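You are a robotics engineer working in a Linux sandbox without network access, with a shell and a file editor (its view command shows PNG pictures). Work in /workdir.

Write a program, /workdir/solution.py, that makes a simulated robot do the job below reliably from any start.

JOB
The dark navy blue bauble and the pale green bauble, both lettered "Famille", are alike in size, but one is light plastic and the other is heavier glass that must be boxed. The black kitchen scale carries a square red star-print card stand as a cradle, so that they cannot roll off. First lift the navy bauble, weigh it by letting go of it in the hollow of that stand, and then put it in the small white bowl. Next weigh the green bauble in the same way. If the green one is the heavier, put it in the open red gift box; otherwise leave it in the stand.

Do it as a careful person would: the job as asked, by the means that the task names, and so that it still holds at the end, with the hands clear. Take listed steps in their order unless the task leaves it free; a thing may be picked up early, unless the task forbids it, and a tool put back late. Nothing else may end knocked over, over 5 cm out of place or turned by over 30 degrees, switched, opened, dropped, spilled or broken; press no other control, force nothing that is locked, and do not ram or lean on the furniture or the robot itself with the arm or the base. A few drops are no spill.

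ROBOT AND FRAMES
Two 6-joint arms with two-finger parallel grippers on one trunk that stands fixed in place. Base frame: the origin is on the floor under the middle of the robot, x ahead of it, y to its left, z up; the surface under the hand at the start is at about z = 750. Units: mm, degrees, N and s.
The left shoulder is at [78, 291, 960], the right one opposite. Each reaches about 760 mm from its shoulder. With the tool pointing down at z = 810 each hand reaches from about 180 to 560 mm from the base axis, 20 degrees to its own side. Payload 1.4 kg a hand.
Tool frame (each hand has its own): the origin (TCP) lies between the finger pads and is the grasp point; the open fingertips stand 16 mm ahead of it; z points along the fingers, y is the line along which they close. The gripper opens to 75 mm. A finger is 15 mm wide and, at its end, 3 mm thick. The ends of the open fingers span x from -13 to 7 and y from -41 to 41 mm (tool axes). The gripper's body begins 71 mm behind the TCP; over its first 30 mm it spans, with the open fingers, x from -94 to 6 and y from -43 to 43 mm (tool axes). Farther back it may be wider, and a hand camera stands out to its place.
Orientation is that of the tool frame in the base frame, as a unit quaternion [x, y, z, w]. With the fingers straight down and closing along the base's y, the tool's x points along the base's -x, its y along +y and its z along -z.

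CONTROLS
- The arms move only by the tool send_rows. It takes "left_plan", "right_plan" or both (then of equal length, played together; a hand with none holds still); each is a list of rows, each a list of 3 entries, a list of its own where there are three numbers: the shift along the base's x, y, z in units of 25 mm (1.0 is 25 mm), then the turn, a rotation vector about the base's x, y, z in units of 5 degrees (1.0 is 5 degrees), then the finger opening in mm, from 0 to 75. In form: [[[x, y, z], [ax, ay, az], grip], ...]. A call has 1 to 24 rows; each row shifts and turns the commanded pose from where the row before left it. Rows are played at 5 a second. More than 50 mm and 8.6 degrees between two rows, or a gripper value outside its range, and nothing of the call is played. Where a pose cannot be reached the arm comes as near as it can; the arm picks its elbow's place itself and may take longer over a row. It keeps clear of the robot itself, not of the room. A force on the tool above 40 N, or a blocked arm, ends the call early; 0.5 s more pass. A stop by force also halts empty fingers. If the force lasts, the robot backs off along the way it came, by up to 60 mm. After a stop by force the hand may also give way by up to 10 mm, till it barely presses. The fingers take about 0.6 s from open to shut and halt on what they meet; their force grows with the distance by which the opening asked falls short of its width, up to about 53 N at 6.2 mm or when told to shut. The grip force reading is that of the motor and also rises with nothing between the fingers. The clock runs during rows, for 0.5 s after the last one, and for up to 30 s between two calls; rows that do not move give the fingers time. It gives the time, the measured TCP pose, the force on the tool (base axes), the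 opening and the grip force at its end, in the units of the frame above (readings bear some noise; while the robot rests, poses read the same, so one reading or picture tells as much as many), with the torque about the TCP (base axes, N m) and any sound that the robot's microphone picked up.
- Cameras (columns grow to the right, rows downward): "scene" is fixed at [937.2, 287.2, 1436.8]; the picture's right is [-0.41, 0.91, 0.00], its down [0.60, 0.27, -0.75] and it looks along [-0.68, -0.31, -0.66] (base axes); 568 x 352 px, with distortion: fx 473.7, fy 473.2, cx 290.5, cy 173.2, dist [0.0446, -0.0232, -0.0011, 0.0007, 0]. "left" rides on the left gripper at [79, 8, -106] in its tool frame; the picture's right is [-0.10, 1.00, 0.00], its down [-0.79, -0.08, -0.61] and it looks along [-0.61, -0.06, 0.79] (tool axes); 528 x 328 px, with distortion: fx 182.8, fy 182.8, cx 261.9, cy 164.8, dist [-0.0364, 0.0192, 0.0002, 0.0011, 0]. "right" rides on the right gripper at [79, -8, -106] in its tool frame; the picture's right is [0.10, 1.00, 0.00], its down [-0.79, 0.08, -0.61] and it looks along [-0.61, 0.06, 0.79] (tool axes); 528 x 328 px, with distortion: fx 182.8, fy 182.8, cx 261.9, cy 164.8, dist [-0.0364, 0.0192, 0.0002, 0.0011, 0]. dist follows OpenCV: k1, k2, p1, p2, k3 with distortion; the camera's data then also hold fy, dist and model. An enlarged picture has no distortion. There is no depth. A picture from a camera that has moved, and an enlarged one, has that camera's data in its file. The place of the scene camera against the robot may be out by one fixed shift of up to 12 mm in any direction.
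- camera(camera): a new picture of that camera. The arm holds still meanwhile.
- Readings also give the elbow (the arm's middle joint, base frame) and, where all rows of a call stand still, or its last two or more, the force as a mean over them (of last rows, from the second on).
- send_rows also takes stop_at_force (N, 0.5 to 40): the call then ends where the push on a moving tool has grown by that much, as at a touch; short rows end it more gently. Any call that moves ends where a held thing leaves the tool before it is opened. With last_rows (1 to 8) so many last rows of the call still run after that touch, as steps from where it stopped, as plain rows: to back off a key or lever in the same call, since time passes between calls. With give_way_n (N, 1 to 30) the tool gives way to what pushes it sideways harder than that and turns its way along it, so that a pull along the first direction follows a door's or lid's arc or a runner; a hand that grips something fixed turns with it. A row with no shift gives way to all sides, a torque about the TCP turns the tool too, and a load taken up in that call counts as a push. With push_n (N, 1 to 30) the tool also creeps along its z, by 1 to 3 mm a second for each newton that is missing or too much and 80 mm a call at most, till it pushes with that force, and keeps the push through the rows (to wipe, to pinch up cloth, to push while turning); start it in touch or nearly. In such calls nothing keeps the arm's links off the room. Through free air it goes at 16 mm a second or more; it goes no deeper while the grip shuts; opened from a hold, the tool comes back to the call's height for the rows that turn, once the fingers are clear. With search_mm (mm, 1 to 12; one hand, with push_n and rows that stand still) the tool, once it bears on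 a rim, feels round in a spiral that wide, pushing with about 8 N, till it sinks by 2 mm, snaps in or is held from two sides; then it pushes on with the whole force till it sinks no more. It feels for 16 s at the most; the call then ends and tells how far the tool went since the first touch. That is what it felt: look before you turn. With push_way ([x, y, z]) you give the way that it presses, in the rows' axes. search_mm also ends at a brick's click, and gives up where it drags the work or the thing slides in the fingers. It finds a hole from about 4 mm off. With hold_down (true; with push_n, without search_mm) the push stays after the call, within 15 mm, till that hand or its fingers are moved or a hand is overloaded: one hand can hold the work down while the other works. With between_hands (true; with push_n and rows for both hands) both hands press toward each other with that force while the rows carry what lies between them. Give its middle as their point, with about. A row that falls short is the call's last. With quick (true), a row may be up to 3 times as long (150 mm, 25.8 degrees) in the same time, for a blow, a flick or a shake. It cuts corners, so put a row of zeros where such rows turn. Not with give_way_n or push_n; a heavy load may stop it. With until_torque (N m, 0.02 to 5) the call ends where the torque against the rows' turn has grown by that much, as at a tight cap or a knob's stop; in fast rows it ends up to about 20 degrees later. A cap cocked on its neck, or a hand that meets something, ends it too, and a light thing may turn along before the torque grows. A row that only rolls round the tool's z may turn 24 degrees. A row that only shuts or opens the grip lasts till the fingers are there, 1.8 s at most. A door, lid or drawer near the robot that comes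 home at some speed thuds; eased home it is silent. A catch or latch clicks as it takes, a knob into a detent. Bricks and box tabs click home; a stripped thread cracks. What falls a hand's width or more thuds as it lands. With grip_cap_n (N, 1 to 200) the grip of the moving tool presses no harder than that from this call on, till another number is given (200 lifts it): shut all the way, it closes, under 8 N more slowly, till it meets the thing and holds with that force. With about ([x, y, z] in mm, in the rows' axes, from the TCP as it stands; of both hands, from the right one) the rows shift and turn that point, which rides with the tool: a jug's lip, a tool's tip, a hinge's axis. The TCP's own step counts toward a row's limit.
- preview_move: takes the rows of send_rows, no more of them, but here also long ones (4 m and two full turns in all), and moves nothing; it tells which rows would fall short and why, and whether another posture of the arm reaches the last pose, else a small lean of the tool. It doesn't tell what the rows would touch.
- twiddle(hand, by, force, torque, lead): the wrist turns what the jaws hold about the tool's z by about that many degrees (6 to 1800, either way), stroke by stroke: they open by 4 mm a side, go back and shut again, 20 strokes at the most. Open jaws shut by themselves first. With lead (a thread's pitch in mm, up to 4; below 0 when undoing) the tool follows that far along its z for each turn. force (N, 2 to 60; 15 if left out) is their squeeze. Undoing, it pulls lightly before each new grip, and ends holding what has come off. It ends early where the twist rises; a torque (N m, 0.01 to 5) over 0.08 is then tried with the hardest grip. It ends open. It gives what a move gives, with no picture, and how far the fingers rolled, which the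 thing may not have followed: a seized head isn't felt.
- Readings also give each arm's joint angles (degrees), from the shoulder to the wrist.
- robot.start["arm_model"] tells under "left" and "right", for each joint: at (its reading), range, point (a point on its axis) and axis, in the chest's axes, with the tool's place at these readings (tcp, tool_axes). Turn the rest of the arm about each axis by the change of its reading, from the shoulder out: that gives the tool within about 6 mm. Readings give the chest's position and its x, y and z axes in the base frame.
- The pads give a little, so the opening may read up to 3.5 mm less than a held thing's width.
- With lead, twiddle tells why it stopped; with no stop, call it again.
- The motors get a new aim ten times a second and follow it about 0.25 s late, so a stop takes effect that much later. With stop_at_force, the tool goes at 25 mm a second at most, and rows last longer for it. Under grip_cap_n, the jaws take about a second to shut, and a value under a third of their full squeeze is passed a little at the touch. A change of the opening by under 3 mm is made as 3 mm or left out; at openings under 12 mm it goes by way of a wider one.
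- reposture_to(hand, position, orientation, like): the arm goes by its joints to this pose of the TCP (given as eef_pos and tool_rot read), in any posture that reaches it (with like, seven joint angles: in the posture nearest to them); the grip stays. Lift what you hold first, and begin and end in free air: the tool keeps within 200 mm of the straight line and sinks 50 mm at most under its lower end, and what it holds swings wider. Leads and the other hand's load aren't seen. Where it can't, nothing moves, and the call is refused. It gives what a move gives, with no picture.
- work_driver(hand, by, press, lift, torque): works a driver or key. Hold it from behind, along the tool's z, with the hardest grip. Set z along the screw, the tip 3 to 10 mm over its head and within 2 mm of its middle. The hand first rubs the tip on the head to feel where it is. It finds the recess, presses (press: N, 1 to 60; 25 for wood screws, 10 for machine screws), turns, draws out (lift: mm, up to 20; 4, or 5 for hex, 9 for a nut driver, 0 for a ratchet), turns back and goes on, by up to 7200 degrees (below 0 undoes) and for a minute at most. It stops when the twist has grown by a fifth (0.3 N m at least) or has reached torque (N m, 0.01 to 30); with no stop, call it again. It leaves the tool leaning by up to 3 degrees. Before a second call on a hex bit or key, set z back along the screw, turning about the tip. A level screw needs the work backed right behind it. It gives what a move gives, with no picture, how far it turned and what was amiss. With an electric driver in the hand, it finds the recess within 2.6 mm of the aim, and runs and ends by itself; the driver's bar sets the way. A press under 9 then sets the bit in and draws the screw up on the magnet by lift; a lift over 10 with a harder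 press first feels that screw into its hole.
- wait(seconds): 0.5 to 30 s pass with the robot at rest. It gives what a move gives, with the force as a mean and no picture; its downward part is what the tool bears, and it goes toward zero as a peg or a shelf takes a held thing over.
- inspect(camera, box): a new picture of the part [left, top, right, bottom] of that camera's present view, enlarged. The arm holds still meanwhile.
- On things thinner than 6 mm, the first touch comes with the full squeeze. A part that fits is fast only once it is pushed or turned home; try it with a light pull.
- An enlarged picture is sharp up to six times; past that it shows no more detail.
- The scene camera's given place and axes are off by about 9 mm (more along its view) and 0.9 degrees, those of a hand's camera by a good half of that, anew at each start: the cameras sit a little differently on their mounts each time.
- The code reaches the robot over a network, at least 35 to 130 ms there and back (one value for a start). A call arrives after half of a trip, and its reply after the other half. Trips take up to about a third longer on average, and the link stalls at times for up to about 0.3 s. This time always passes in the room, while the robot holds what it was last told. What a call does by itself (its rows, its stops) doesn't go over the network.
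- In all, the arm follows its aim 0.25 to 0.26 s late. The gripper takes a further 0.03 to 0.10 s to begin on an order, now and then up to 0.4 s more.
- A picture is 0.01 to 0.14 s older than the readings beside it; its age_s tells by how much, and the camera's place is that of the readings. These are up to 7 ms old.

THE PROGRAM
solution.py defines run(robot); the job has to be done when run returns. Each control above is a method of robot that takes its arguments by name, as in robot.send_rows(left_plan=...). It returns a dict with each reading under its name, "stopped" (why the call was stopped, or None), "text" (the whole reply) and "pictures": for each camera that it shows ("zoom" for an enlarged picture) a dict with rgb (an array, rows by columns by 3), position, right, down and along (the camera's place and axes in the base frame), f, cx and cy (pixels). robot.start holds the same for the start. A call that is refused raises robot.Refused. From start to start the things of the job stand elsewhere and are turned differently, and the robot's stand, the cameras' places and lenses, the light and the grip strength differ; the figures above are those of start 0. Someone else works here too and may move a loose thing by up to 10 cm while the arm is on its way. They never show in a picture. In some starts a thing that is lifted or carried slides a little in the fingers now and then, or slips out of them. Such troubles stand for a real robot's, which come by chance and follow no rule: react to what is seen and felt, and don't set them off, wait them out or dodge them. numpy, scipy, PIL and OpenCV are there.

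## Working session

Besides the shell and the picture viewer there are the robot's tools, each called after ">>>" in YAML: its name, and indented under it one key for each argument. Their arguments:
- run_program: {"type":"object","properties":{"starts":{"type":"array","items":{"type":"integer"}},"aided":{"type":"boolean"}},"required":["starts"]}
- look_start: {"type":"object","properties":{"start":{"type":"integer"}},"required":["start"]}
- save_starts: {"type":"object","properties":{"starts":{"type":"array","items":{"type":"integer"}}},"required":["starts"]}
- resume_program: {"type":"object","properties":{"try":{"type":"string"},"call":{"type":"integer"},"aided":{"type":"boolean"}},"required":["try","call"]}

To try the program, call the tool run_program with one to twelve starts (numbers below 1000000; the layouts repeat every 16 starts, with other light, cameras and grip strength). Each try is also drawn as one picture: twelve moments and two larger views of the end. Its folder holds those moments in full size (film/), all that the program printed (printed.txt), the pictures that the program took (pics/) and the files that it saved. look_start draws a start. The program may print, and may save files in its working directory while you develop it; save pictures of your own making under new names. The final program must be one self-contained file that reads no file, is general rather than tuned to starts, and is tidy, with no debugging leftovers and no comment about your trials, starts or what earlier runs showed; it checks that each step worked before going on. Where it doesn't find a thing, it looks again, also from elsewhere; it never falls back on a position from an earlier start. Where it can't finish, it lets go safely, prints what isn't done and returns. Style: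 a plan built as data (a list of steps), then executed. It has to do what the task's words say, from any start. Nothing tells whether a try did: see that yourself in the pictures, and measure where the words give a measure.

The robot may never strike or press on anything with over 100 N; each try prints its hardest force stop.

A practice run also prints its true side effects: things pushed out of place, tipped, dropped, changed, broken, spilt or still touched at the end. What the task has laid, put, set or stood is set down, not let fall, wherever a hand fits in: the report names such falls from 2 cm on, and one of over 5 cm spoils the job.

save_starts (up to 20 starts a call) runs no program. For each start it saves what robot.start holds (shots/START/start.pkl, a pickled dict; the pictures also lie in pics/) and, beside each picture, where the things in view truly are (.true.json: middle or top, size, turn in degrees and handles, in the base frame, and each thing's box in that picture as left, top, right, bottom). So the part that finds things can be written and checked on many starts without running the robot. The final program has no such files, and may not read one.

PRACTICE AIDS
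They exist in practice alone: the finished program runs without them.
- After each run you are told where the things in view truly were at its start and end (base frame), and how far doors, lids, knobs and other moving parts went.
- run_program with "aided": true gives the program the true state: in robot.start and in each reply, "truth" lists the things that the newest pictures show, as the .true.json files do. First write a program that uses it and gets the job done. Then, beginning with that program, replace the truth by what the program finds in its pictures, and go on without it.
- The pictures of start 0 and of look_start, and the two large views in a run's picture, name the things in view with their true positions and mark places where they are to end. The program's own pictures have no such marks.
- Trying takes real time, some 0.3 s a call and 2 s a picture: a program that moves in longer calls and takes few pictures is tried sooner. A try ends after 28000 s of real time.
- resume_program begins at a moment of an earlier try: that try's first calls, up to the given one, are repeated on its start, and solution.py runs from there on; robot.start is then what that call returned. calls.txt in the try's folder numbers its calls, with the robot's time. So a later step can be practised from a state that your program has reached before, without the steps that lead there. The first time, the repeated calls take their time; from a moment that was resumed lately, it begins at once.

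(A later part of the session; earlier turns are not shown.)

View /workdir/dev/m1.png

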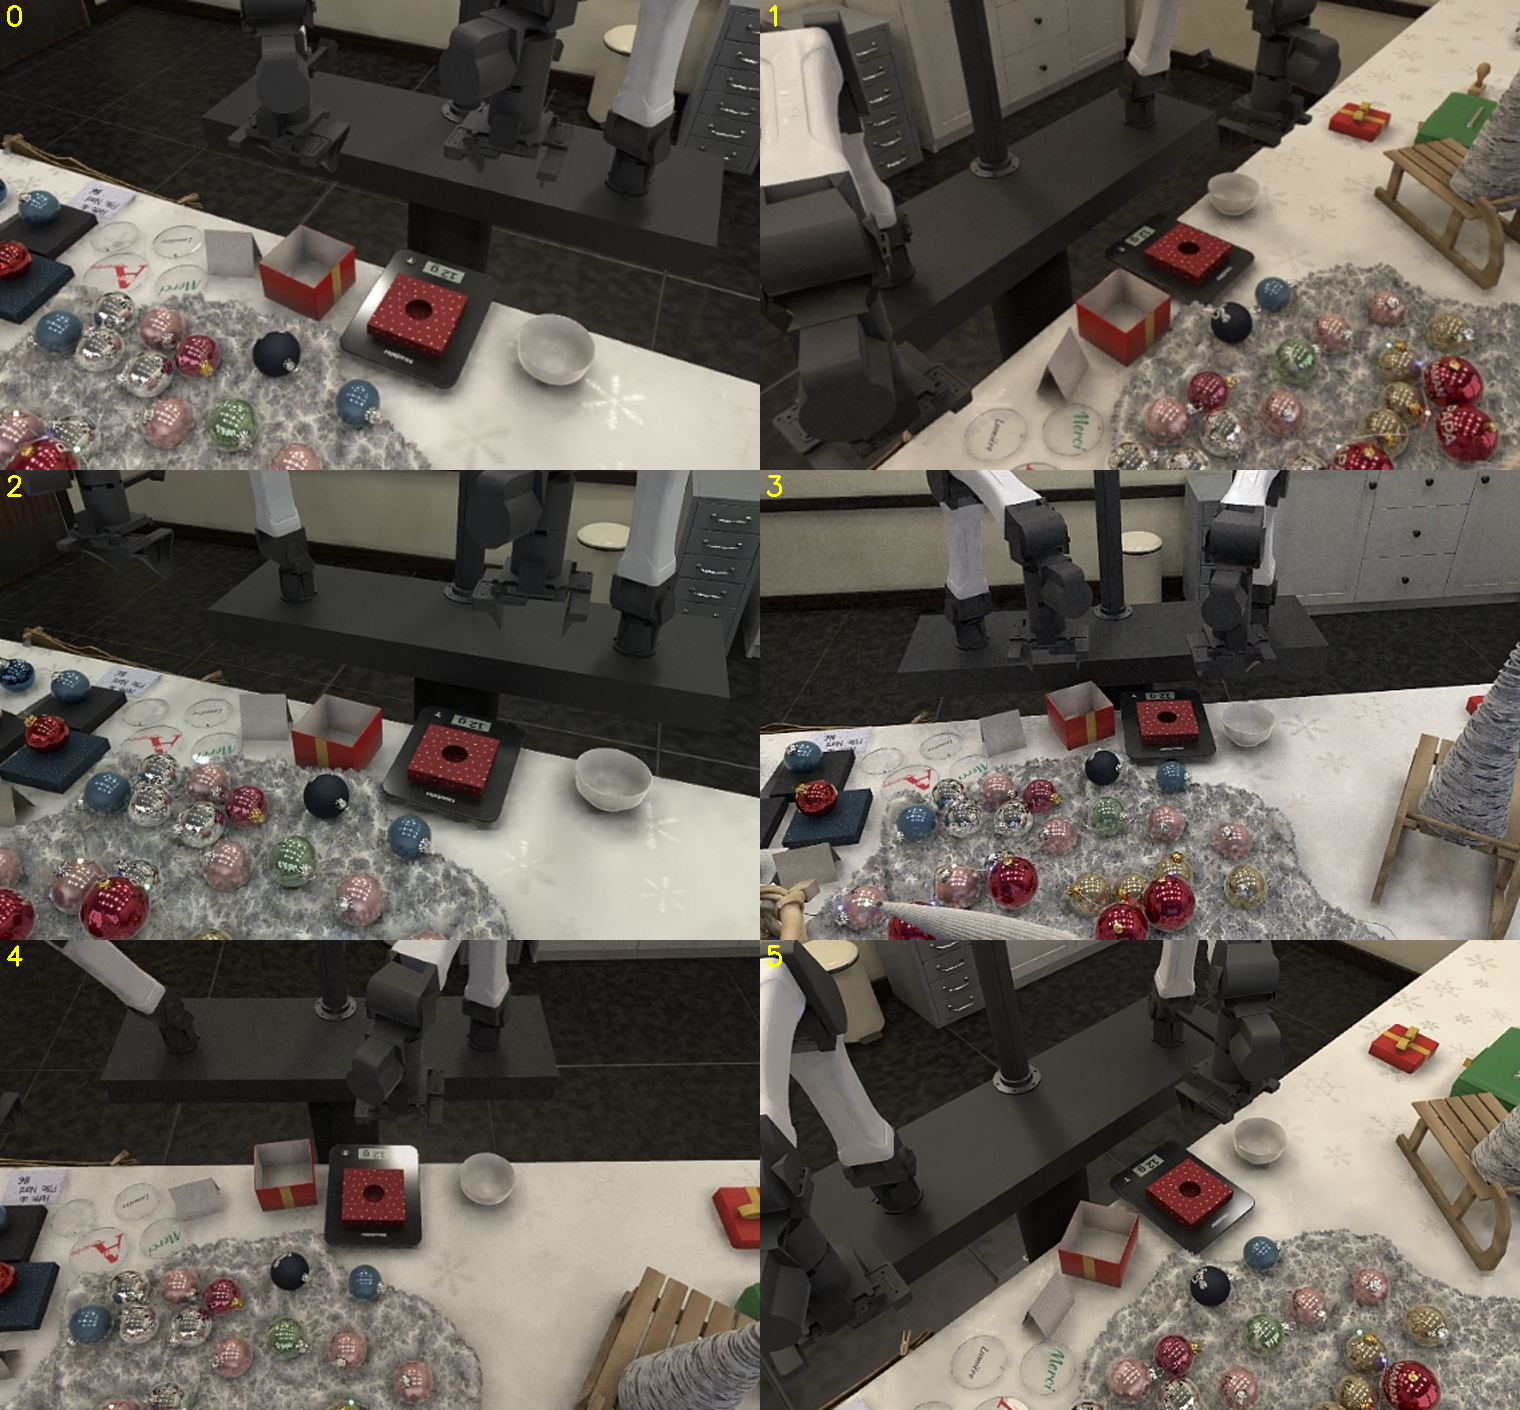

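View /workdir/dev/m2.png

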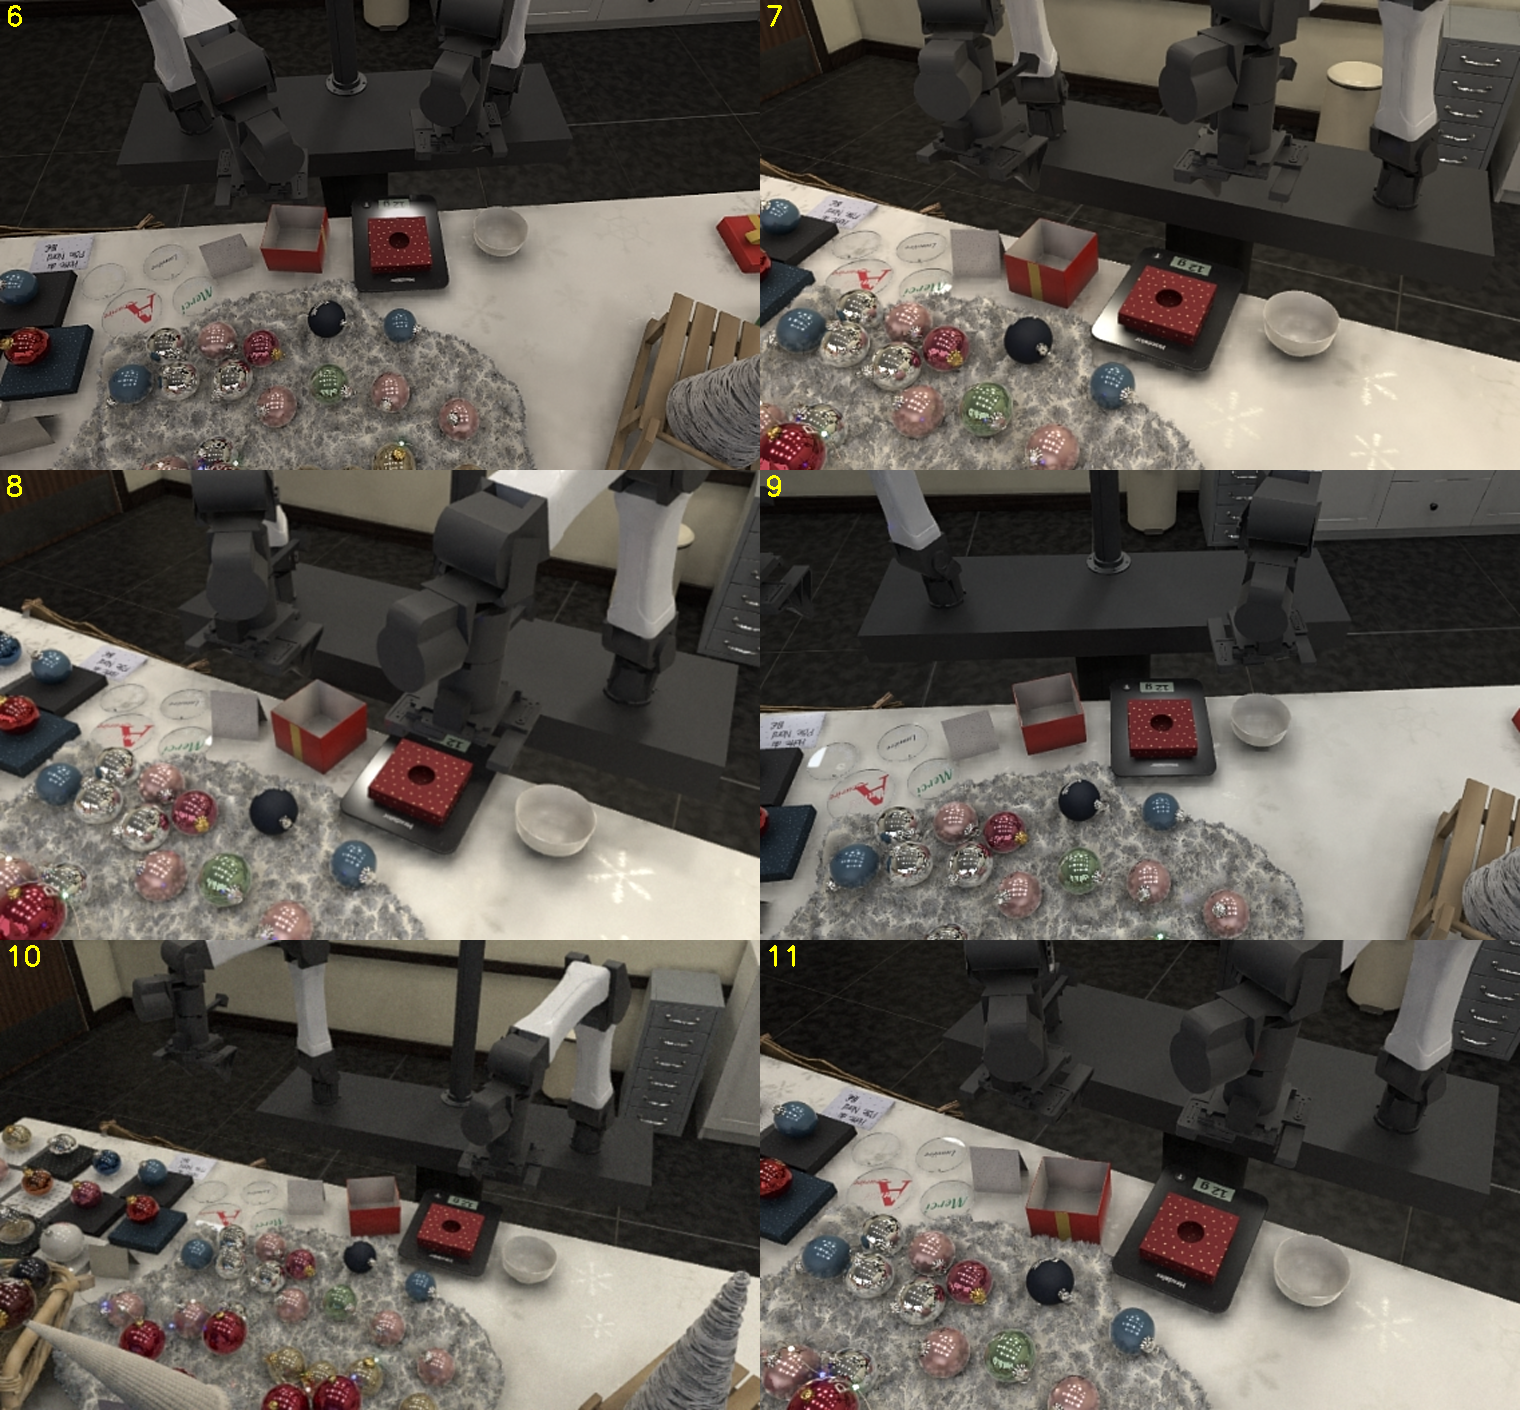

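View /workdir/dev/m3.png

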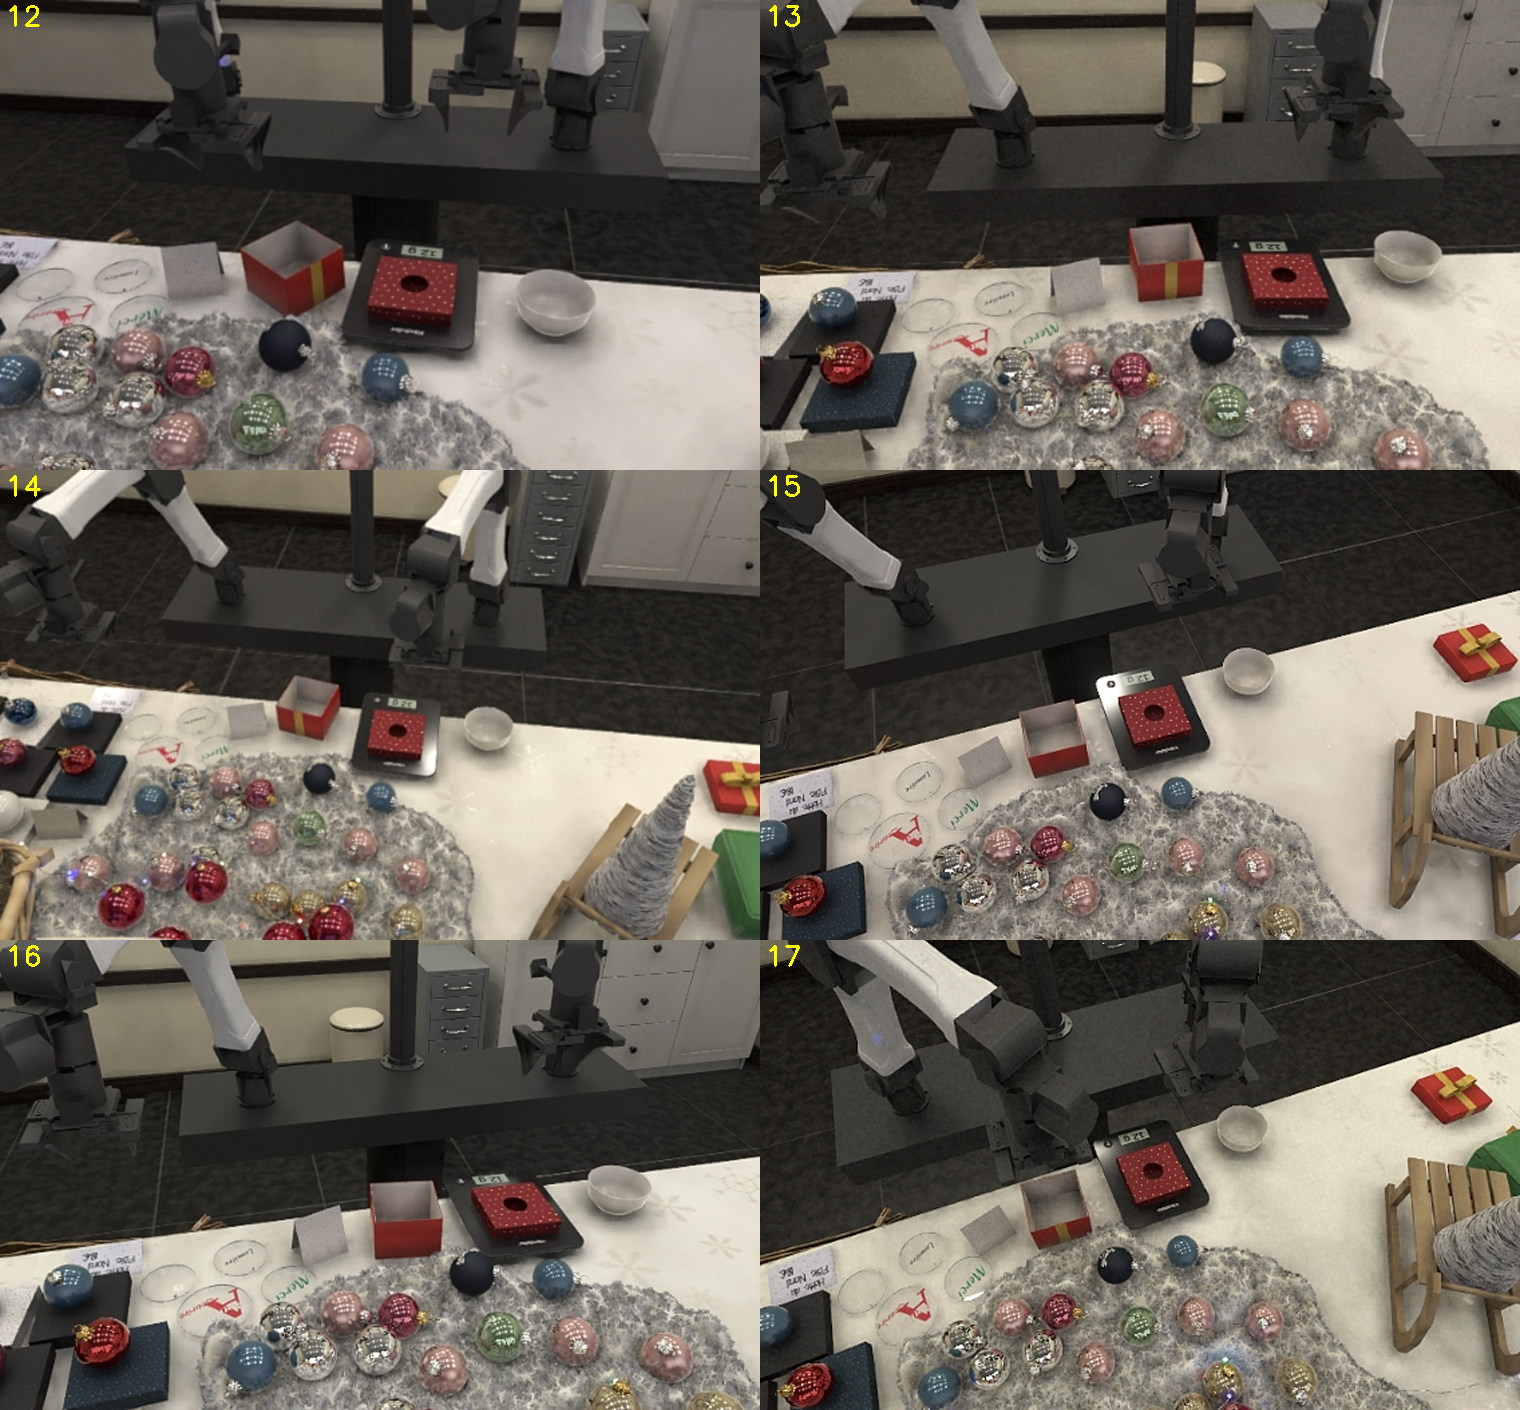

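View /workdir/dev/m1.png

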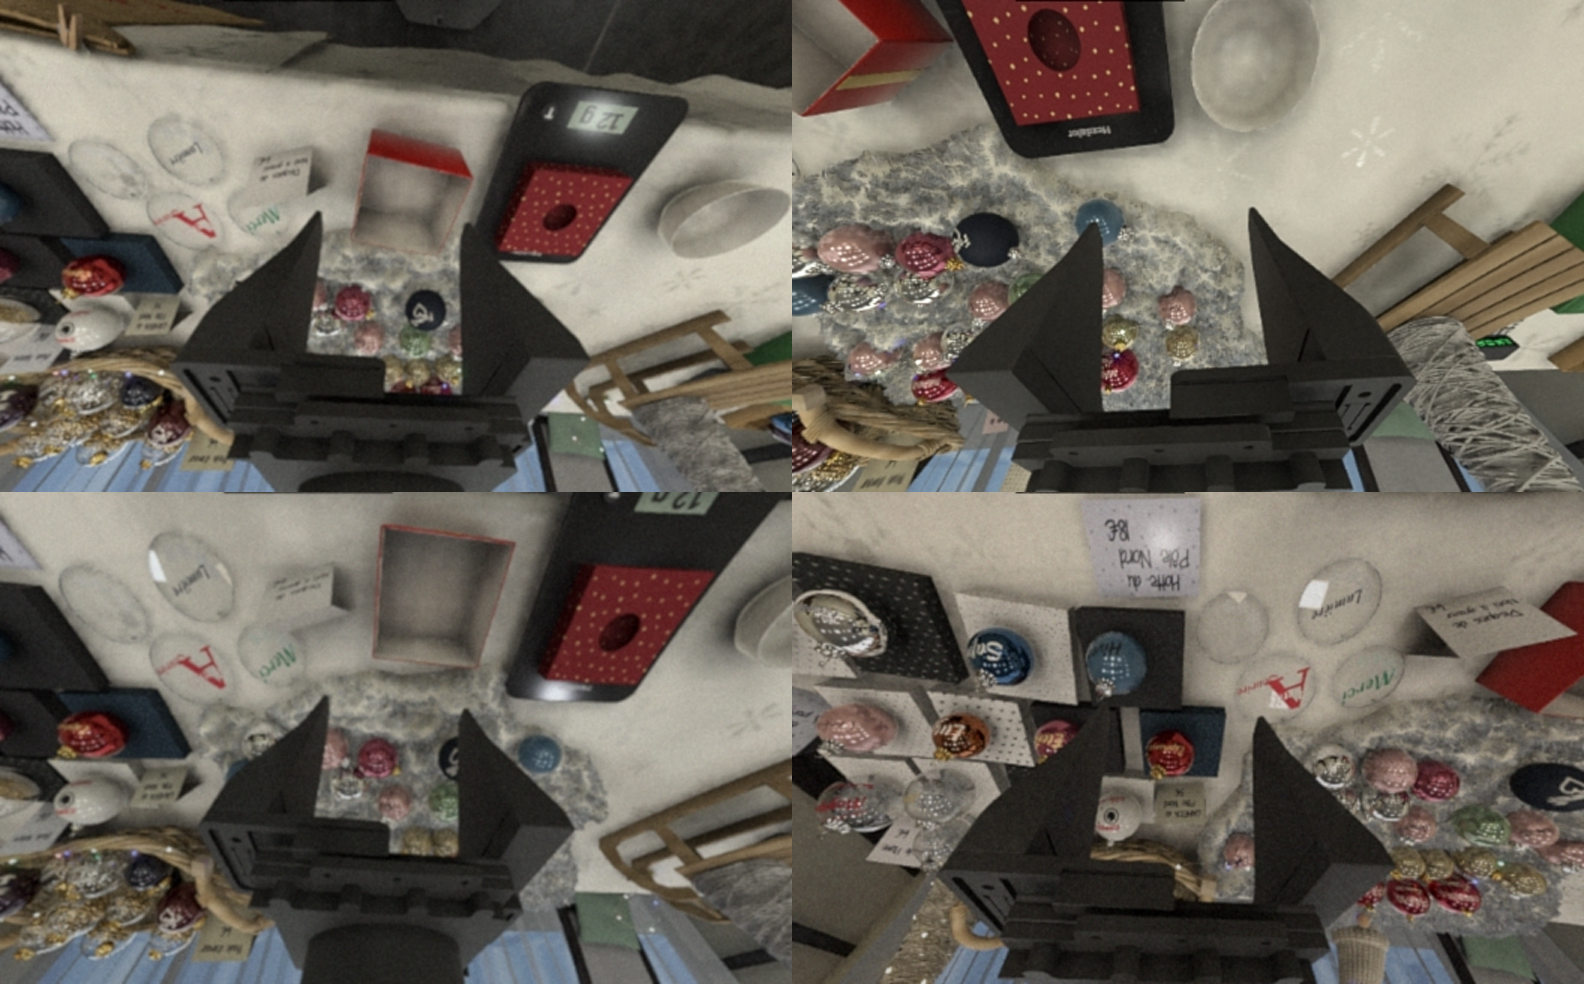

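```bash
cd /workdir; cat > dev/kin.py <<'E'
import numpy as np,pickle
from scipy.spatial.transform import Rotation as Rot
from scipy.optimize import least_squares
def fk(m,q,chest=np.array([0,0,960.])):
    R=np.eye(3);t=np.zeros(3)
    for i in range(7):
        a=np.array(m['axis'][i])
        if not a.any(): continue
        r=Rot.from_rotvec(a/np.linalg.norm(a)*np.radians(q[i]-m['at'][i])).as_matrix()
        p=np.array(m['point'][i])
        t=t+R@(p-r@p);R=R@r
    return R@np.array(m['tcp'])+t+chest,R@np.array(m['tool_axes']).T
def ik(m,p,R,q0=None):
    idx=[0,1,3,4,5,6]
    lo=np.array(m['range'])[idx,0];hi=np.array(m['range'])[idx,1]
    def full(x):
        q=np.zeros(7);q[idx]=x;return q
    def f(x):
        pp,RR=fk(m,full(x))
        return np.r_[pp-p,200*Rot.from_matrix(RR@R.T).as_rotvec()]
    x0=np.array(m['at'] if q0 is None else q0)[idx]
    s=least_squares(f,np.clip(x0,lo+.1,hi-.1),bounds=(lo,hi))
    return full(s.x),np.linalg.norm(s.fun)
def ori(az,tilt,roll=0):
    # lean the fingers outward along az
    D=np.diag([-1.,1,-1])
    return Rot.from_euler('z',az,degrees=True).as_matrix()@Rot.from_euler('y',-tilt,degrees=True).as_matrix()@Rot.from_euler('z',roll,degrees=True).as_matrix()@D
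if __name__=='__main__':
    d=pickle.load(open('shots/0/start.pkl','rb'))
    np.set_printoptions(precision=0,suppress=True,linewidth=200)
    for h,s in [('right',-1),('left',1)]:
        m=d['arm_model'][h]
        for name,p in [('navy',(541,-47,814)),('green',(642,5,801)),('greenup',(642,5,900)),('green+',(720,50,801)),('stand',(381,131,816)),('standup',(381,131,920)),('stand3',(281,81,816)),('bowl',(368,269,790)),('box',(373,-99,785)),('box',(245,-85,785)),('boxup',(245,-85,900))]:
            p=np.array(p,float)
            az=np.degrees(np.arctan2(p[1]-300*s,p[0]-60))
            for roll in (0,35):
              for tilt in range(0,70,5):
                q,e=ik(m,p,ori(az,tilt,roll))
                if e<1 and q[3]<150: print(h,name,round(az),'roll',roll,'tilt',tilt,q);break
              else: print(h,name,'none')
E
python3 dev/kin.py
```

```text
right navy 28 roll 0 tilt 15 [28. 73.  0. 26. 66. 90. -0.]
right navy 28 roll 35 tilt 15 [ 30.  68.   0.  37.  60.  91. -32.]
right green 28 roll 0 tilt 45 [28. 71.  0. 43. 21. 90. -0.]
right green 28 roll 35 tilt 40 [ 30.  78.   0.  27.  35.  92. -33.]
right greenup 28 roll 0 tilt 50 [28. 60.  0. 44. 26. 90. -0.]
right greenup 28 roll 35 tilt 45 [ 30.  67.   0.  29.  39.  92. -33.]
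right green+ none
right green+ none
right stand 53 roll 0 tilt 15 [53. 68.  0. 35. 62. 90. -0.]
right stand 53 roll 35 tilt 15 [ 56.  65.   0.  42.  58.  91. -32.]
right standup 53 roll 0 tilt 20 [53. 67.  0. 14. 79. 90. -0.]
right standup 53 roll 35 tilt 20 [ 56.  58.   0.  32.  70.  91. -32.]
right stand3 60 roll 0 tilt 0 [60. 56.  0. 60. 64. 90. -0.]
right stand3 60 roll 35 tilt 0 [ 63.  54.   0.  64.  62.  90. -32.]
right bowl 62 roll 0 tilt 40 [62. 75.  0. 34. 31. 90. -0.]
right bowl 62 roll 35 tilt 40 [ 64.  73.   0.  41.  27.  92. -33.]
right box 33 roll 0 tilt 0 [33. 43.  0. 92. 46. 90. -0.]
right box 33 roll 35 tilt 0 [ 36.  41.   0.  94.  44.  90. -31.]
right box 49 roll 0 tilt 0 [ 49.  27.   0. 119.  34.  90.  -0.]
right box 49 roll 35 tilt 0 [ 54.  26.   0. 121.  33.  90. -30.]
right boxup 49 roll 0 tilt 0 [ 49.  15.   0. 106.  59.  90.  -0.]
right boxup 49 roll 35 tilt 0 [ 54.  13.   0. 108.  59.  90. -30.]
left navy -36 roll 0 tilt 30 [36. 65.  0. 44. 40. 90.  0.]
left navy -36 roll 35 tilt 25 [33. 73.  0. 28. 54. 89. 33.]
left green -27 roll 0 tilt 40 [27. 79.  0. 23. 37. 90.  0.]
left green -27 roll 35 tilt 40 [24. 75.  0. 34. 32. 88. 33.]
left greenup -27 roll 0 tilt 45 [27. 68.  0. 26. 41. 90.  0.]
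left greenup -27 roll 35 tilt 45 [24. 64.  0. 35. 36. 88. 33.]
left green+ -21 roll 0 tilt 55 [21. 83.  0. 24. 18. 90.  0.]
left green+ -21 roll 35 tilt 55 [18. 80.  0. 31. 13. 88. 34.]
left stand -28 roll 0 tilt 0 [28. 38.  0. 93. 50. 90.  0.]
left stand -28 roll 35 tilt 0 [24. 36.  0. 95. 49. 90. 31.]
left standup -28 roll 0 tilt 0 [28. 31.  0. 79. 70. 90.  0.]
left standup -28 roll 35 tilt 0 [24. 29.  0. 81. 69. 90. 31.]
left stand3 -45 roll 0 tilt 0 [ 45.  28.   0. 109.  43.  90.   0.]
left stand3 -45 roll 35 tilt 0 [ 41.  27.   0. 111.  43.  90.  31.]
left bowl -6 roll 0 tilt 0 [  6.  31.   0. 111.  38.  90.   0.]
left bowl -6 roll 35 tilt 0 [  2.  30.   0. 113.  37.  90.  31.]
left box -52 roll 0 tilt 5 [52. 78.  0. 23. 74. 90.  0.]
left box -52 roll 35 tilt 5 [49. 72.  0. 35. 68. 90. 32.]
left box -64 roll 0 tilt 0 [64. 54.  0. 70. 56. 90.  0.]
left box -64 roll 35 tilt 0 [61. 53.  0. 73. 54. 90. 32.]
left boxup -64 roll 0 tilt 0 [64. 49.  0. 53. 78. 90.  0.]
left boxup -64 roll 35 tilt 0 [61. 47.  0. 58. 76. 90. 32.]
```

```bash
cd /workdir; cat > solution.py <<'E'
import numpy as np, pickle
from scipy.spatial.transform import Rotation as Rot
LOG=[]
def ori(az,tilt,roll=0):
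    D=np.diag([-1.,1,-1])
    return Rot.from_euler('z',az,degrees=True).as_matrix()@Rot.from_euler('y',-tilt,degrees=True).as_matrix()@Rot.from_euler('z',roll,degrees=True).as_matrix()@D
def run(robot):
    np.set_printoptions(precision=1,suppress=True,linewidth=200)
    st=dict(robot.start)
    cmd={h:[np.array(st[h+'_eef_pos']),Rot.from_quat(st[h+'_tool_rot']).as_matrix()] for h in ('left','right')}
    def call(name,**k):
        r=getattr(robot,name)(**k); LOG.append((name,k,r)); return r
    def go(h,p,R,g=75):
        p=np.array(p,float)
        dp=p-cmd[h][0]; rv=Rot.from_matrix(R@cmd[h][1].T).as_rotvec(degrees=True)
        n=int(max(1,np.ceil(np.linalg.norm(dp)/30),np.ceil(np.linalg.norm(rv)/6)))
        rows=[[(dp/n/25).tolist(),(rv/n/5).tolist(),g]]*n+[[[0,0,0],[0,0,0],g]]*2
        r=call('send_rows',**{h+'_plan':rows}); cmd[h]=[p,R]
        print(h,'cmd',p,'err',np.array(r[h+'_eef_pos'])-p,Rot.from_matrix(Rot.from_quat(r[h+'_tool_rot']).as_matrix()@R.T).as_rotvec(degrees=True),r[h+'_force'],r['stopped'],list(r['pictures']),r['time_s'])
        return r
    def zoom(cam,pic,p,half):
        d=np.array(p)-pic['position']; z=d@pic['along']
        u=pic['cx']+pic['f']*(d@pic['right'])/z; v=pic['cy']+pic['f']*(d@pic['down'])/z
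        H,W=pic['rgb'].shape[:2]
        box=[int(max(0,u-half)),int(max(0,v-half)),int(min(W,u+half)),int(min(H,v+half))]
        r=call('inspect',camera=cam,box=box); z=r['pictures']['zoom']
        print(box,{k:(v if k!='rgb' else v.shape) for k,v in z.items()}, list(r))
    sc=st['pictures']['scene']
    print(st.get('truth'))
    zoom('scene',sc,(277,90,774),30)
    zoom('scene',sc,(590,-45,805),60)
    r=go('left',(300,330,1000),ori(0,0)); print(r['text'])
    r=go('left',(300,330,1000),ori(0,0))
    r=go('left',(300,330,1000),ori(0,0))
    for yaw in (24,114,-66):
        go('right',(420,-60,930),ori(34,0,yaw-34))
        zoom('scene',sc,(420,-60,1000),90)
    go('right',(480,-120,900),ori(24,40,0))
    zoom('scene',sc,(420,-140,950),100)
    r=call('camera',camera='right')
    call('inspect',camera='right',box=[200,100,330,230])
    go('right',(450,-100,930),ori(24,20,0),60)
    r=call('camera',camera='right')
    call('inspect',camera='right',box=[200,100,330,230])
    pickle.dump(LOG,open('log.pkl','wb'))
E
```

```text
(no output)
```

>>> run_program:
  starts: [0]
  aided: true

```text
start 0: the program crashed; ended at 11 s after 10 calls; force stops 0; side effects: none; picture: runs/002_start0/film.png
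truly, at the start (base frame, mm): bauble middle [541.0, -47.0, 814.0], turned -27.0 degrees; red star-print card stand top [381.0, 81.0, 785.0], turned -93.0 degrees; bead bowl top [368.0, 269.0, 754.0], turned 99.0 degrees; bauble middle [642.0, -45.0, 801.0], turned -32.0 degrees; gift box top [373.0, -99.0, 754.0], turned -7.0 degrees; gift box middle [373.0, -99.0, 786.0], turned -7.0 degrees; christmas disc price card middle [377.0, -234.0, 787.0], turned -72.0 degrees; kitchen scale tare button middle [277.0, 26.0, 774.0], slid to -0.0 (shut 0.0, open 2.0); star-print card stand middle [381.0, 81.0, 781.0], turned -90.0 degrees; kitchen scale middle [363.0, 80.0, 761.0], turned -90.0 degrees; weighing bowl middle [368.0, 269.0, 774.0], turned 99.0 degrees; acrylic disc middle [444.0, -287.0, 751.0], turned -52.0 degrees; bauble cap middle [557.0, -15.0, 823.0], turned -27.0 degrees; bauble middle [570.0, -153.0, 787.0], turned -32.0 degrees; bauble middle [553.0, -223.0, 790.0], turned -33.0 degrees; acrylic disc middle [367.0, -353.0, 751.0], turned -60.0 degrees
truly, at the end (base frame, mm): bauble middle [541.0, -47.0, 814.0], turned -27.0 degrees; red star-print card stand top [381.0, 81.0, 785.0], turned -93.0 degrees; bead bowl top [368.0, 269.0, 754.0], turned 99.0 degrees; bauble middle [642.0, -45.0, 801.0], turned -32.0 degrees; gift box top [373.0, -99.0, 754.0], turned -7.0 degrees; gift box middle [373.0, -99.0, 786.0], turned -7.0 degrees; bauble cap middle [557.0, -15.0, 823.0], turned -27.0 degrees; star-print card stand middle [381.0, 81.0, 781.0], turned -90.0 degrees; kitchen scale middle [363.0, 80.0, 761.0], turned -90.0 degrees; bauble cap middle [588.0, -123.0, 794.0], turned -32.0 degrees; bauble middle [570.0, -153.0, 787.0], turned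 -32.0 degrees; kitchen scale tare button middle [277.0, 26.0, 774.0], slid to -0.0 (shut 0.0, open 2.0); bauble middle [549.0, 70.0, 786.0], turned -25.0 degrees; christmas disc price card middle [377.0, -234.0, 787.0], turned -72.0 degrees; bauble cap middle [573.0, -193.0, 797.0], turned -33.0 degrees; weighing bowl middle [368.0, 269.0, 774.0], turned 99.0 degrees
truly, parts that move: kitchen scale tare button slides from 0 (shut) to 2 (open) mm: -0 at the start, -0 to -0 on the way, -0 at the end
5.1
left_finger_force: 0.1
left_joint angles: [-6.4, 2.6, 0.0, 97.9, 79.6, 90.2, -6.2]
left_elbow: [92.0, 304.0, 1224.1]
right_eef_pos: [309.9, -120.9, 952.2]
right_tool_rot: [-0.001, 1.0, 0.003, -0.002]
right_force: [0.3, -1.1, 0.0]
right_mean force: [0.15, -0.1, -0.32]
right_torque: [-0.03, -0.01, 0.0]
right_finger_gap: 75.1
right_finger_force: 0.2
right_joint angles: [31.2, 16.0, 0.0, 92.6, 71.4, 89.6, 31.1]
right_elbow: [138.9, -251.8, 1214.0]
left joints allow a turn about the tool's z of: [120.0, -130.0]
chest position: [0.1, -0.1, 959.9]
chest axes: [[1.0, 0.0, 0.0], [0.0, 1.0, 0.0], [0.0, 0.0, 1.0]]
left cmd [ 300.  330. 1000.] err [-2.3  1.8 -2.1] [0.2 0.2 0.2] [-1.8, -1.1, -1.8] None [] 3.6
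left cmd [ 300.  330. 1000.] err [-2.3  1.8 -2. ] [0.2 0.2 0.2] [-2.7, -1.0, -3.1] None [] 4.8
right cmd [420. -60. 930.] err [ 0.2 -0.3  4.3] [ 0.2 -0.3 -0.5] [-5.7, -3.5, -2.0] None [] 6.8
[135, 34, 315, 214] {'position': array([ 937.2,  287.2, 1436.8]), 'right': array([-0.4,  0.9,  0. ]), 'down': array([ 0.6,  0.3, -0.8]), 'along': array([-0.7, -0.3, -0.7]), 'f': 926.0, 'cx': 411.4, 'cy': 271.1, 'age_s': 0.043, 'rgb': (351, 568, 3)} ['stopped', 'text', '1.95 times; it has an f, cx and cy of its own', 'truth', 'pictures']
right cmd [420. -60. 930.] err [ 0.8 -0.8 -4.6] [-0.5  0.6 -0.7] [5.4, 3.9, 1.9] None [] 10.9
[135, 34, 315, 214] {'position': array([ 937.2,  287.2, 1436.8]), 'right': array([-0.4,  0.9,  0. ]), 'down': array([ 0.6,  0.3, -0.8]), 'along': array([-0.7, -0.3, -0.7]), 'f': 926.0, 'cx': 411.4, 'cy': 271.1, 'age_s': 0.033, 'rgb': (351, 568, 3)} ['stopped', 'text', '1.95 times; it has an f, cx and cy of its own', 'truth', 'pictures']
Traceback (most recent call last):
  File "solution.py", line 36, in run
    go('right',(420,-60,930),ori(34,0,yaw-34))
    ~~^^^^^^^^^^^^^^^^^^^^^^^^^^^^^^^^^^^^^^^^
  File "solution.py", line 18, in go
    r=call('send_rows',**{h+'_plan':rows}); cmd[h]=[p,R]
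  File "solution.py", line 12, in call
    r=getattr(robot,name)(**k); LOG.append((name,k,r)); return r
Refused: the rows must be a list of 1 to 24 entries
```

```bash
cd /workdir; ls runs/002_start0 runs/002_start0/pics; cat runs/002_start0/calls.txt | cut -c1-200; grep -v "^\[{" runs/002_start0/printed.txt | head -40 | cut -c1-400; python3 - <<'E'
import glob,numpy as np
from PIL import Image
f=sorted(glob.glob('runs/002_start0/pics/*zoom*.png'));print(f)
ims=[np.array(Image.open(x).convert('RGB')) for x in f]
ims=[np.pad(i,((0,360-i.shape[0]),(0,570-i.shape[1]),(0,0))) for i in ims]
Image.fromarray(np.vstack([np.hstack(ims[:2]),np.hstack(ims[2:4])])).save('dev/m1.png')
E
```

```text
runs/002_start0:
calls.txt
film
film.png
pics
printed.txt
solution.py

runs/002_start0/pics:
000_left.json
000_left.png
000_right.json
000_right.png
000_scene.json
000_scene.png
001_zoom.json
001_zoom.png
002_zoom.json
002_zoom.png
008_zoom.json
008_zoom.png
010_zoom.json
010_zoom.png
1 0.1 s inspect
2 0.2 s inspect
3 2.4 s send_rows
4 3.6 s send_rows
5 4.8 s send_rows
6 6.8 s send_rows
7 6.9 s inspect
8 10.9 s send_rows
9 11.0 s inspect
[306, 166, 366, 226] {'position': array([ 937.2,  287.2, 1436.8]), 'right': array([-0.4,  0.9,  0. ]), 'down': array([ 0.6,  0.3, -0.8]), 'along': array([-0.7, -0.3, -0.7]), 'f': 2771.8, 'cx': 18.0, 'cy': 41.9, 'age_s': 0.028, 'rgb': (351, 568, 3)} ['stopped', 'text', '5.85 times; it has an f, cx and cy of its own', 'truth', 'pictures']
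[130, 222, 250, 342] {'position': array([ 937.2,  287.2, 1436.8]), 'right': array([-0.4,  0.9,  0. ]), 'down': array([ 0.6,  0.3, -0.8]), 'along': array([-0.7, -0.3, -0.7]), 'f': 1389.7, 'cx': 577.6, 'cy': -142.8, 'age_s': 0.038, 'rgb': (351, 568, 3)} ['stopped', 'text', '2.93 times; it has an f, cx and cy of its own', 'truth', 'pictures']
left cmd [ 300.  330. 1000.] err [-2.4  1.8 -2.1] [0.2 0.2 0.2] [-2.7, 0.6, -2.2] None [] 2.4
time_s: 2.4
left_eef_pos: [297.6, 331.8, 997.9]
left_tool_rot: [-0.002, 1.0, 0.002, -0.002]
left_force: [-2.7, 0.6, -2.2]
left_mean force: [-3.29, -0.6, -2.65]
left_torque: [0.04, -0.04, 0.02]
left_finger_gap: 75.1
left_finger_force: 0.1
left_joint angles: [-6.4, 2.6, 0.0, 97.9, 79.6, 90.2, -6.2]
left_elbow: [92.0, 304.0, 1224.1]
right_eef_pos: [309.9, -120.9, 952.2]
right_tool_rot: [-0.001, 1.0, 0.003, -0.002]
right_force: [0.3, -1.1, 0.0]
right_mean force: [0.15, -0.1, -0.32]
right_torque: [-0.03, -0.01, 0.0]
right_finger_gap: 75.1
right_finger_force: 0.2
right_joint angles: [31.2, 16.0, 0.0, 92.6, 71.4, 89.6, 31.1]
right_elbow: [138.9, -251.8, 1214.0]
left joints allow a turn about the tool's z of: [120.0, -130.0]
chest position: [0.1, -0.1, 959.9]
chest axes: [[1.0, 0.0, 0.0], [0.0, 1.0, 0.0], [0.0, 0.0, 1.0]]
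left cmd [ 300.  330. 1000.] err [-2.3  1.8 -2.1] [0.2 0.2 0.2] [-1.8, -1.1, -1.8] None [] 3.6
left cmd [ 300.  330. 1000.] err [-2.3  1.8 -2. ] [0.2 0.2 0.2] [-2.7, -1.0, -3.1] None [] 4.8
right cmd [420. -60. 930.] err [ 0.2 -0.3  4.3] [ 0.2 -0.3 -0.5] [-5.7, -3.5, -2.0] None [] 6.8
[135, 34, 315, 214] {'position': array([ 937.2,  287.2, 1436.8]), 'right': array([-0.4,  0.9,  0. ]), 'down': array([ 0.6,  0.3, -0.8]), 'along': array([-0.7, -0.3, -0.7]), 'f': 926.0, 'cx': 411.4, 'cy': 271.1, 'age_s': 0.043, 'rgb': (351, 568, 3)} ['stopped', 'text', '1.95 times; it has an f, cx and cy of its own', 'truth', 'pictures']
right cmd [420. -60. 930.] err [ 0.8 -0.8 -4.6] [-0.5  0.6 -0.7] [5.4, 3.9, 1.9] None [] 10.9
[135, 34, 315, 214] {'position': array([ 937.2,  287.2, 1436.8]), 'right': array([-0.4,  0.9,  0. ]), 'down': array([ 0.6,  0.3, -0.8]), 'along': array([-0.7, -0.3, -0.7]), 'f': 926.0, 'cx': 411.4, 'cy': 271.1, 'age_s': 0.033, 'rgb': (351, 568, 3)} ['stopped', 'text', '1.95 times; it has an f, cx and cy of its own', 'truth', 'pictures']
Traceback (most recent call last):
  File "solution.py", line 36, in run
    go('right',(420,-60,930),ori(34,0,yaw-34))
    ~~^^^^^^^^^^^^^^^^^^^^^^^^^^^^^^^^^^^^^^^^
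  File "solution.py", line 18, in go
['runs/002_start0/pics/001_zoom.png', 'runs/002_start0/pics/002_zoom.png', 'runs/002_start0/pics/008_zoom.png', 'runs/002_start0/pics/010_zoom.png']
```

View /workdir/dev/m1.png

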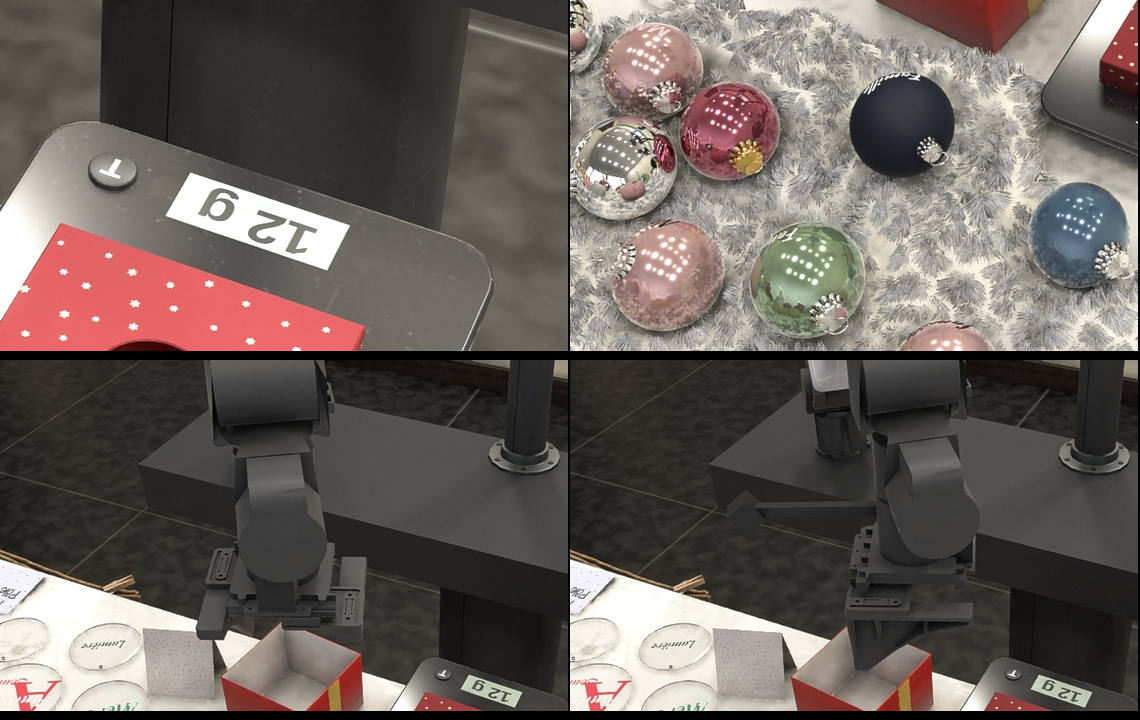

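```bash
cd /workdir; python3 - <<'E'
s=open('solution.py').read()
i=s.index("    print(st.get('truth'))")
s=s[:i]+'''    go('left',(300,400,1000),ori(0,0))
    for roll in (0,90,-90):
        if roll==-90: go('right',(560,-60,940),ori(24,41,0))
        go('right',(560,-60,940),ori(24,41,roll))
        zoom('scene',sc,np.array((560,-60,940))-60*ori(24,41,0)[:,2],62)
    go('right',(560,-75,870),ori(24,40,0))
    zoom('scene',sc,(520,-90,900),80)
    r=call('camera',camera='right')
    call('inspect',camera='right',box=[200,100,330,230])
    go('right',(515,-60,880),ori(24,20,0),60)
    r=call('camera',camera='right')
    call('inspect',camera='right',box=[200,100,330,230])
    go('right',(500,-60,940),ori(24,20,0),0)
    r=call('camera',camera='right')
    call('inspect',camera='right',box=[200,100,330,230])
    pickle.dump(LOG,open('log.pkl','wb'))
'''
s=s.replace("print(box,{k:(v if k!='rgb' else v.shape) for k,v in z.items()}, list(r))","")
open('solution.py','w').write(s)
E
cat > dev/tile.py <<'E'
import sys,glob,numpy as np,cv2
from PIL import Image
# tile.py out cols scale files...
out=sys.argv[1];cols=int(sys.argv[2]);sc=float(sys.argv[3]);f=sys.argv[4:]
ims=[]
for x in f:
    i=np.array(Image.open(x).convert('RGB'))
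    i=cv2.resize(i,None,fx=sc,fy=sc,interpolation=cv2.INTER_AREA if sc<1 else cv2.INTER_CUBIC)
    cv2.putText(i,'/'.join(x.split('/')[1:]).replace('pics/','')[:-4],(3,13),0,0.42,(255,255,0),1)
    ims.append(i)
H=max(i.shape[0] for i in ims)+2;W=max(i.shape[1] for i in ims)+2
ims=[np.pad(i,((0,H-i.shape[0]),(0,W-i.shape[1]),(0,0))) for i in ims]
while len(ims)%cols: ims.append(np.zeros_like(ims[0]))
Image.fromarray(np.vstack([np.hstack(ims[i:i+cols]) for i in range(0,len(ims),cols)])).save(out)
E
```

```text
(no output)
```

>>> run_program:
  starts: [0]
  aided: true

```text
start 0: the program ran to its end; ended at 26 s after 18 calls; force stops 0; side effects: none; picture: runs/003_start0/film.png
truly, at the start (base frame, mm): bauble middle [541.0, -47.0, 814.0], turned -27.0 degrees; red star-print card stand top [381.0, 81.0, 785.0], turned -93.0 degrees; bead bowl top [368.0, 269.0, 754.0], turned 99.0 degrees; bauble middle [642.0, -45.0, 801.0], turned -32.0 degrees; gift box top [373.0, -99.0, 754.0], turned -7.0 degrees; gift box middle [373.0, -99.0, 786.0], turned -7.0 degrees; christmas disc price card middle [377.0, -234.0, 787.0], turned -72.0 degrees; kitchen scale tare button middle [277.0, 26.0, 774.0], slid to -0.0 (shut 0.0, open 2.0); star-print card stand middle [381.0, 81.0, 781.0], turned -90.0 degrees; kitchen scale middle [363.0, 80.0, 761.0], turned -90.0 degrees; weighing bowl middle [368.0, 269.0, 774.0], turned 99.0 degrees; acrylic disc middle [444.0, -287.0, 751.0], turned -52.0 degrees; bauble cap middle [557.0, -15.0, 823.0], turned -27.0 degrees; bauble middle [570.0, -153.0, 787.0], turned -32.0 degrees; bauble middle [553.0, -223.0, 790.0], turned -33.0 degrees; acrylic disc middle [367.0, -353.0, 751.0], turned -60.0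 degrees
truly, at the end (base frame, mm): bauble middle [541.0, -47.0, 814.0], turned -27.0 degrees; red star-print card stand top [381.0, 81.0, 785.0], turned -93.0 degrees; bead bowl top [368.0, 269.0, 754.0], turned 99.0 degrees; bauble middle [642.0, -45.0, 801.0], turned -32.0 degrees; gift box top [373.0, -99.0, 754.0], turned -7.0 degrees; bauble cap middle [557.0, -15.0, 823.0], turned -27.0 degrees; bauble cap middle [588.0, -123.0, 794.0], turned -32.0 degrees; bauble middle [570.0, -153.0, 787.0], turned -32.0 degrees; bauble middle [549.0, 70.0, 786.0], turned -25.0 degrees; gift box middle [373.0, -99.0, 786.0], turned -7.0 degrees; bauble cap middle [573.0, -193.0, 797.0], turned -33.0 degrees; bauble cap middle [660.0, -15.0, 810.0], turned -32.0 degrees; bauble cap middle [564.0, 101.0, 795.0], turned -25.0 degrees; bauble middle [553.0, -223.0, 790.0], turned -33.0 degrees; bauble middle [664.0, -127.0, 788.0], turned -52.0 degrees; bauble cap middle [679.0, -145.0, 816.0], turned -52.0 degrees
truly, parts that move: kitchen scale tare button slides from 0 (shut) to 2 (open) mm: -0 at the start, -0 to -0 on the way, -0 at the end
left cmd [ 300.  400. 1000.] err [-3.4  0.7  1.4] [0.3 0.  0.2] [-3.4, -0.2, -2.3] None [] 2.6
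right cmd [560. -60. 940.] err [-3.2 -1.   3. ] [-0.1 -0.2 -0.2] [-5.7, -1.6, -0.9] None [] 5.4
right cmd [560. -60. 940.] err [ 0.7 -1.2 -6.9] [-0.2  0.8 -0.5] [4.5, 2.2, 0.1] None [] 9.5
right cmd [560. -60. 940.] err [-1.2  1.2  2.2] [-0.1 -0.3  0.3] [-2.1, -0.3, 0.6] None [] 13.6
right cmd [560. -60. 940.] err [ 0.2  2.7 -6.3] [-0.6  0.6  0.4] [3.2, 1.4, 0.1] None [] 17.6
right cmd [560. -75. 870.] err [2.2 1.5 7.3] [ 0.8 -0.7 -0.3] [-1.2, -0.6, 1.3] None [] 21.9
right cmd [515. -60. 880.] err [-0.5  0.3  2.7] [ 0.3 -0.4  0.1] [-11.4, -5.8, -2.5] None [] 24.3
right cmd [500. -60. 940.] err [ -1.2  -0.2 -12.1] [-0.4  1.1  0.4] [0.3, -0.5, -1.7] None [] 26.1
```

```bash
cd /workdir; ls runs/003_start0 runs/003_start0/pics; python3 dev/tile.py dev/m1.png 3 1 $(ls runs/003_start0/pics/*.png | grep -v 000_)
```

```text
runs/003_start0:
calls.txt
film
film.png
log.pkl
pics
printed.txt
solution.py

runs/003_start0/pics:
000_left.json
000_left.png
000_right.json
000_right.png
000_scene.json
000_scene.png
004_zoom.json
004_zoom.png
006_zoom.json
006_zoom.png
010_zoom.json
010_zoom.png
013_zoom.json
013_zoom.png
014_right.json
014_right.png
015_zoom.json
015_zoom.png
017_right.json
017_right.png
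018_zoom.json
018_zoom.png
020_right.json
020_right.png
021_zoom.json
021_zoom.png
```

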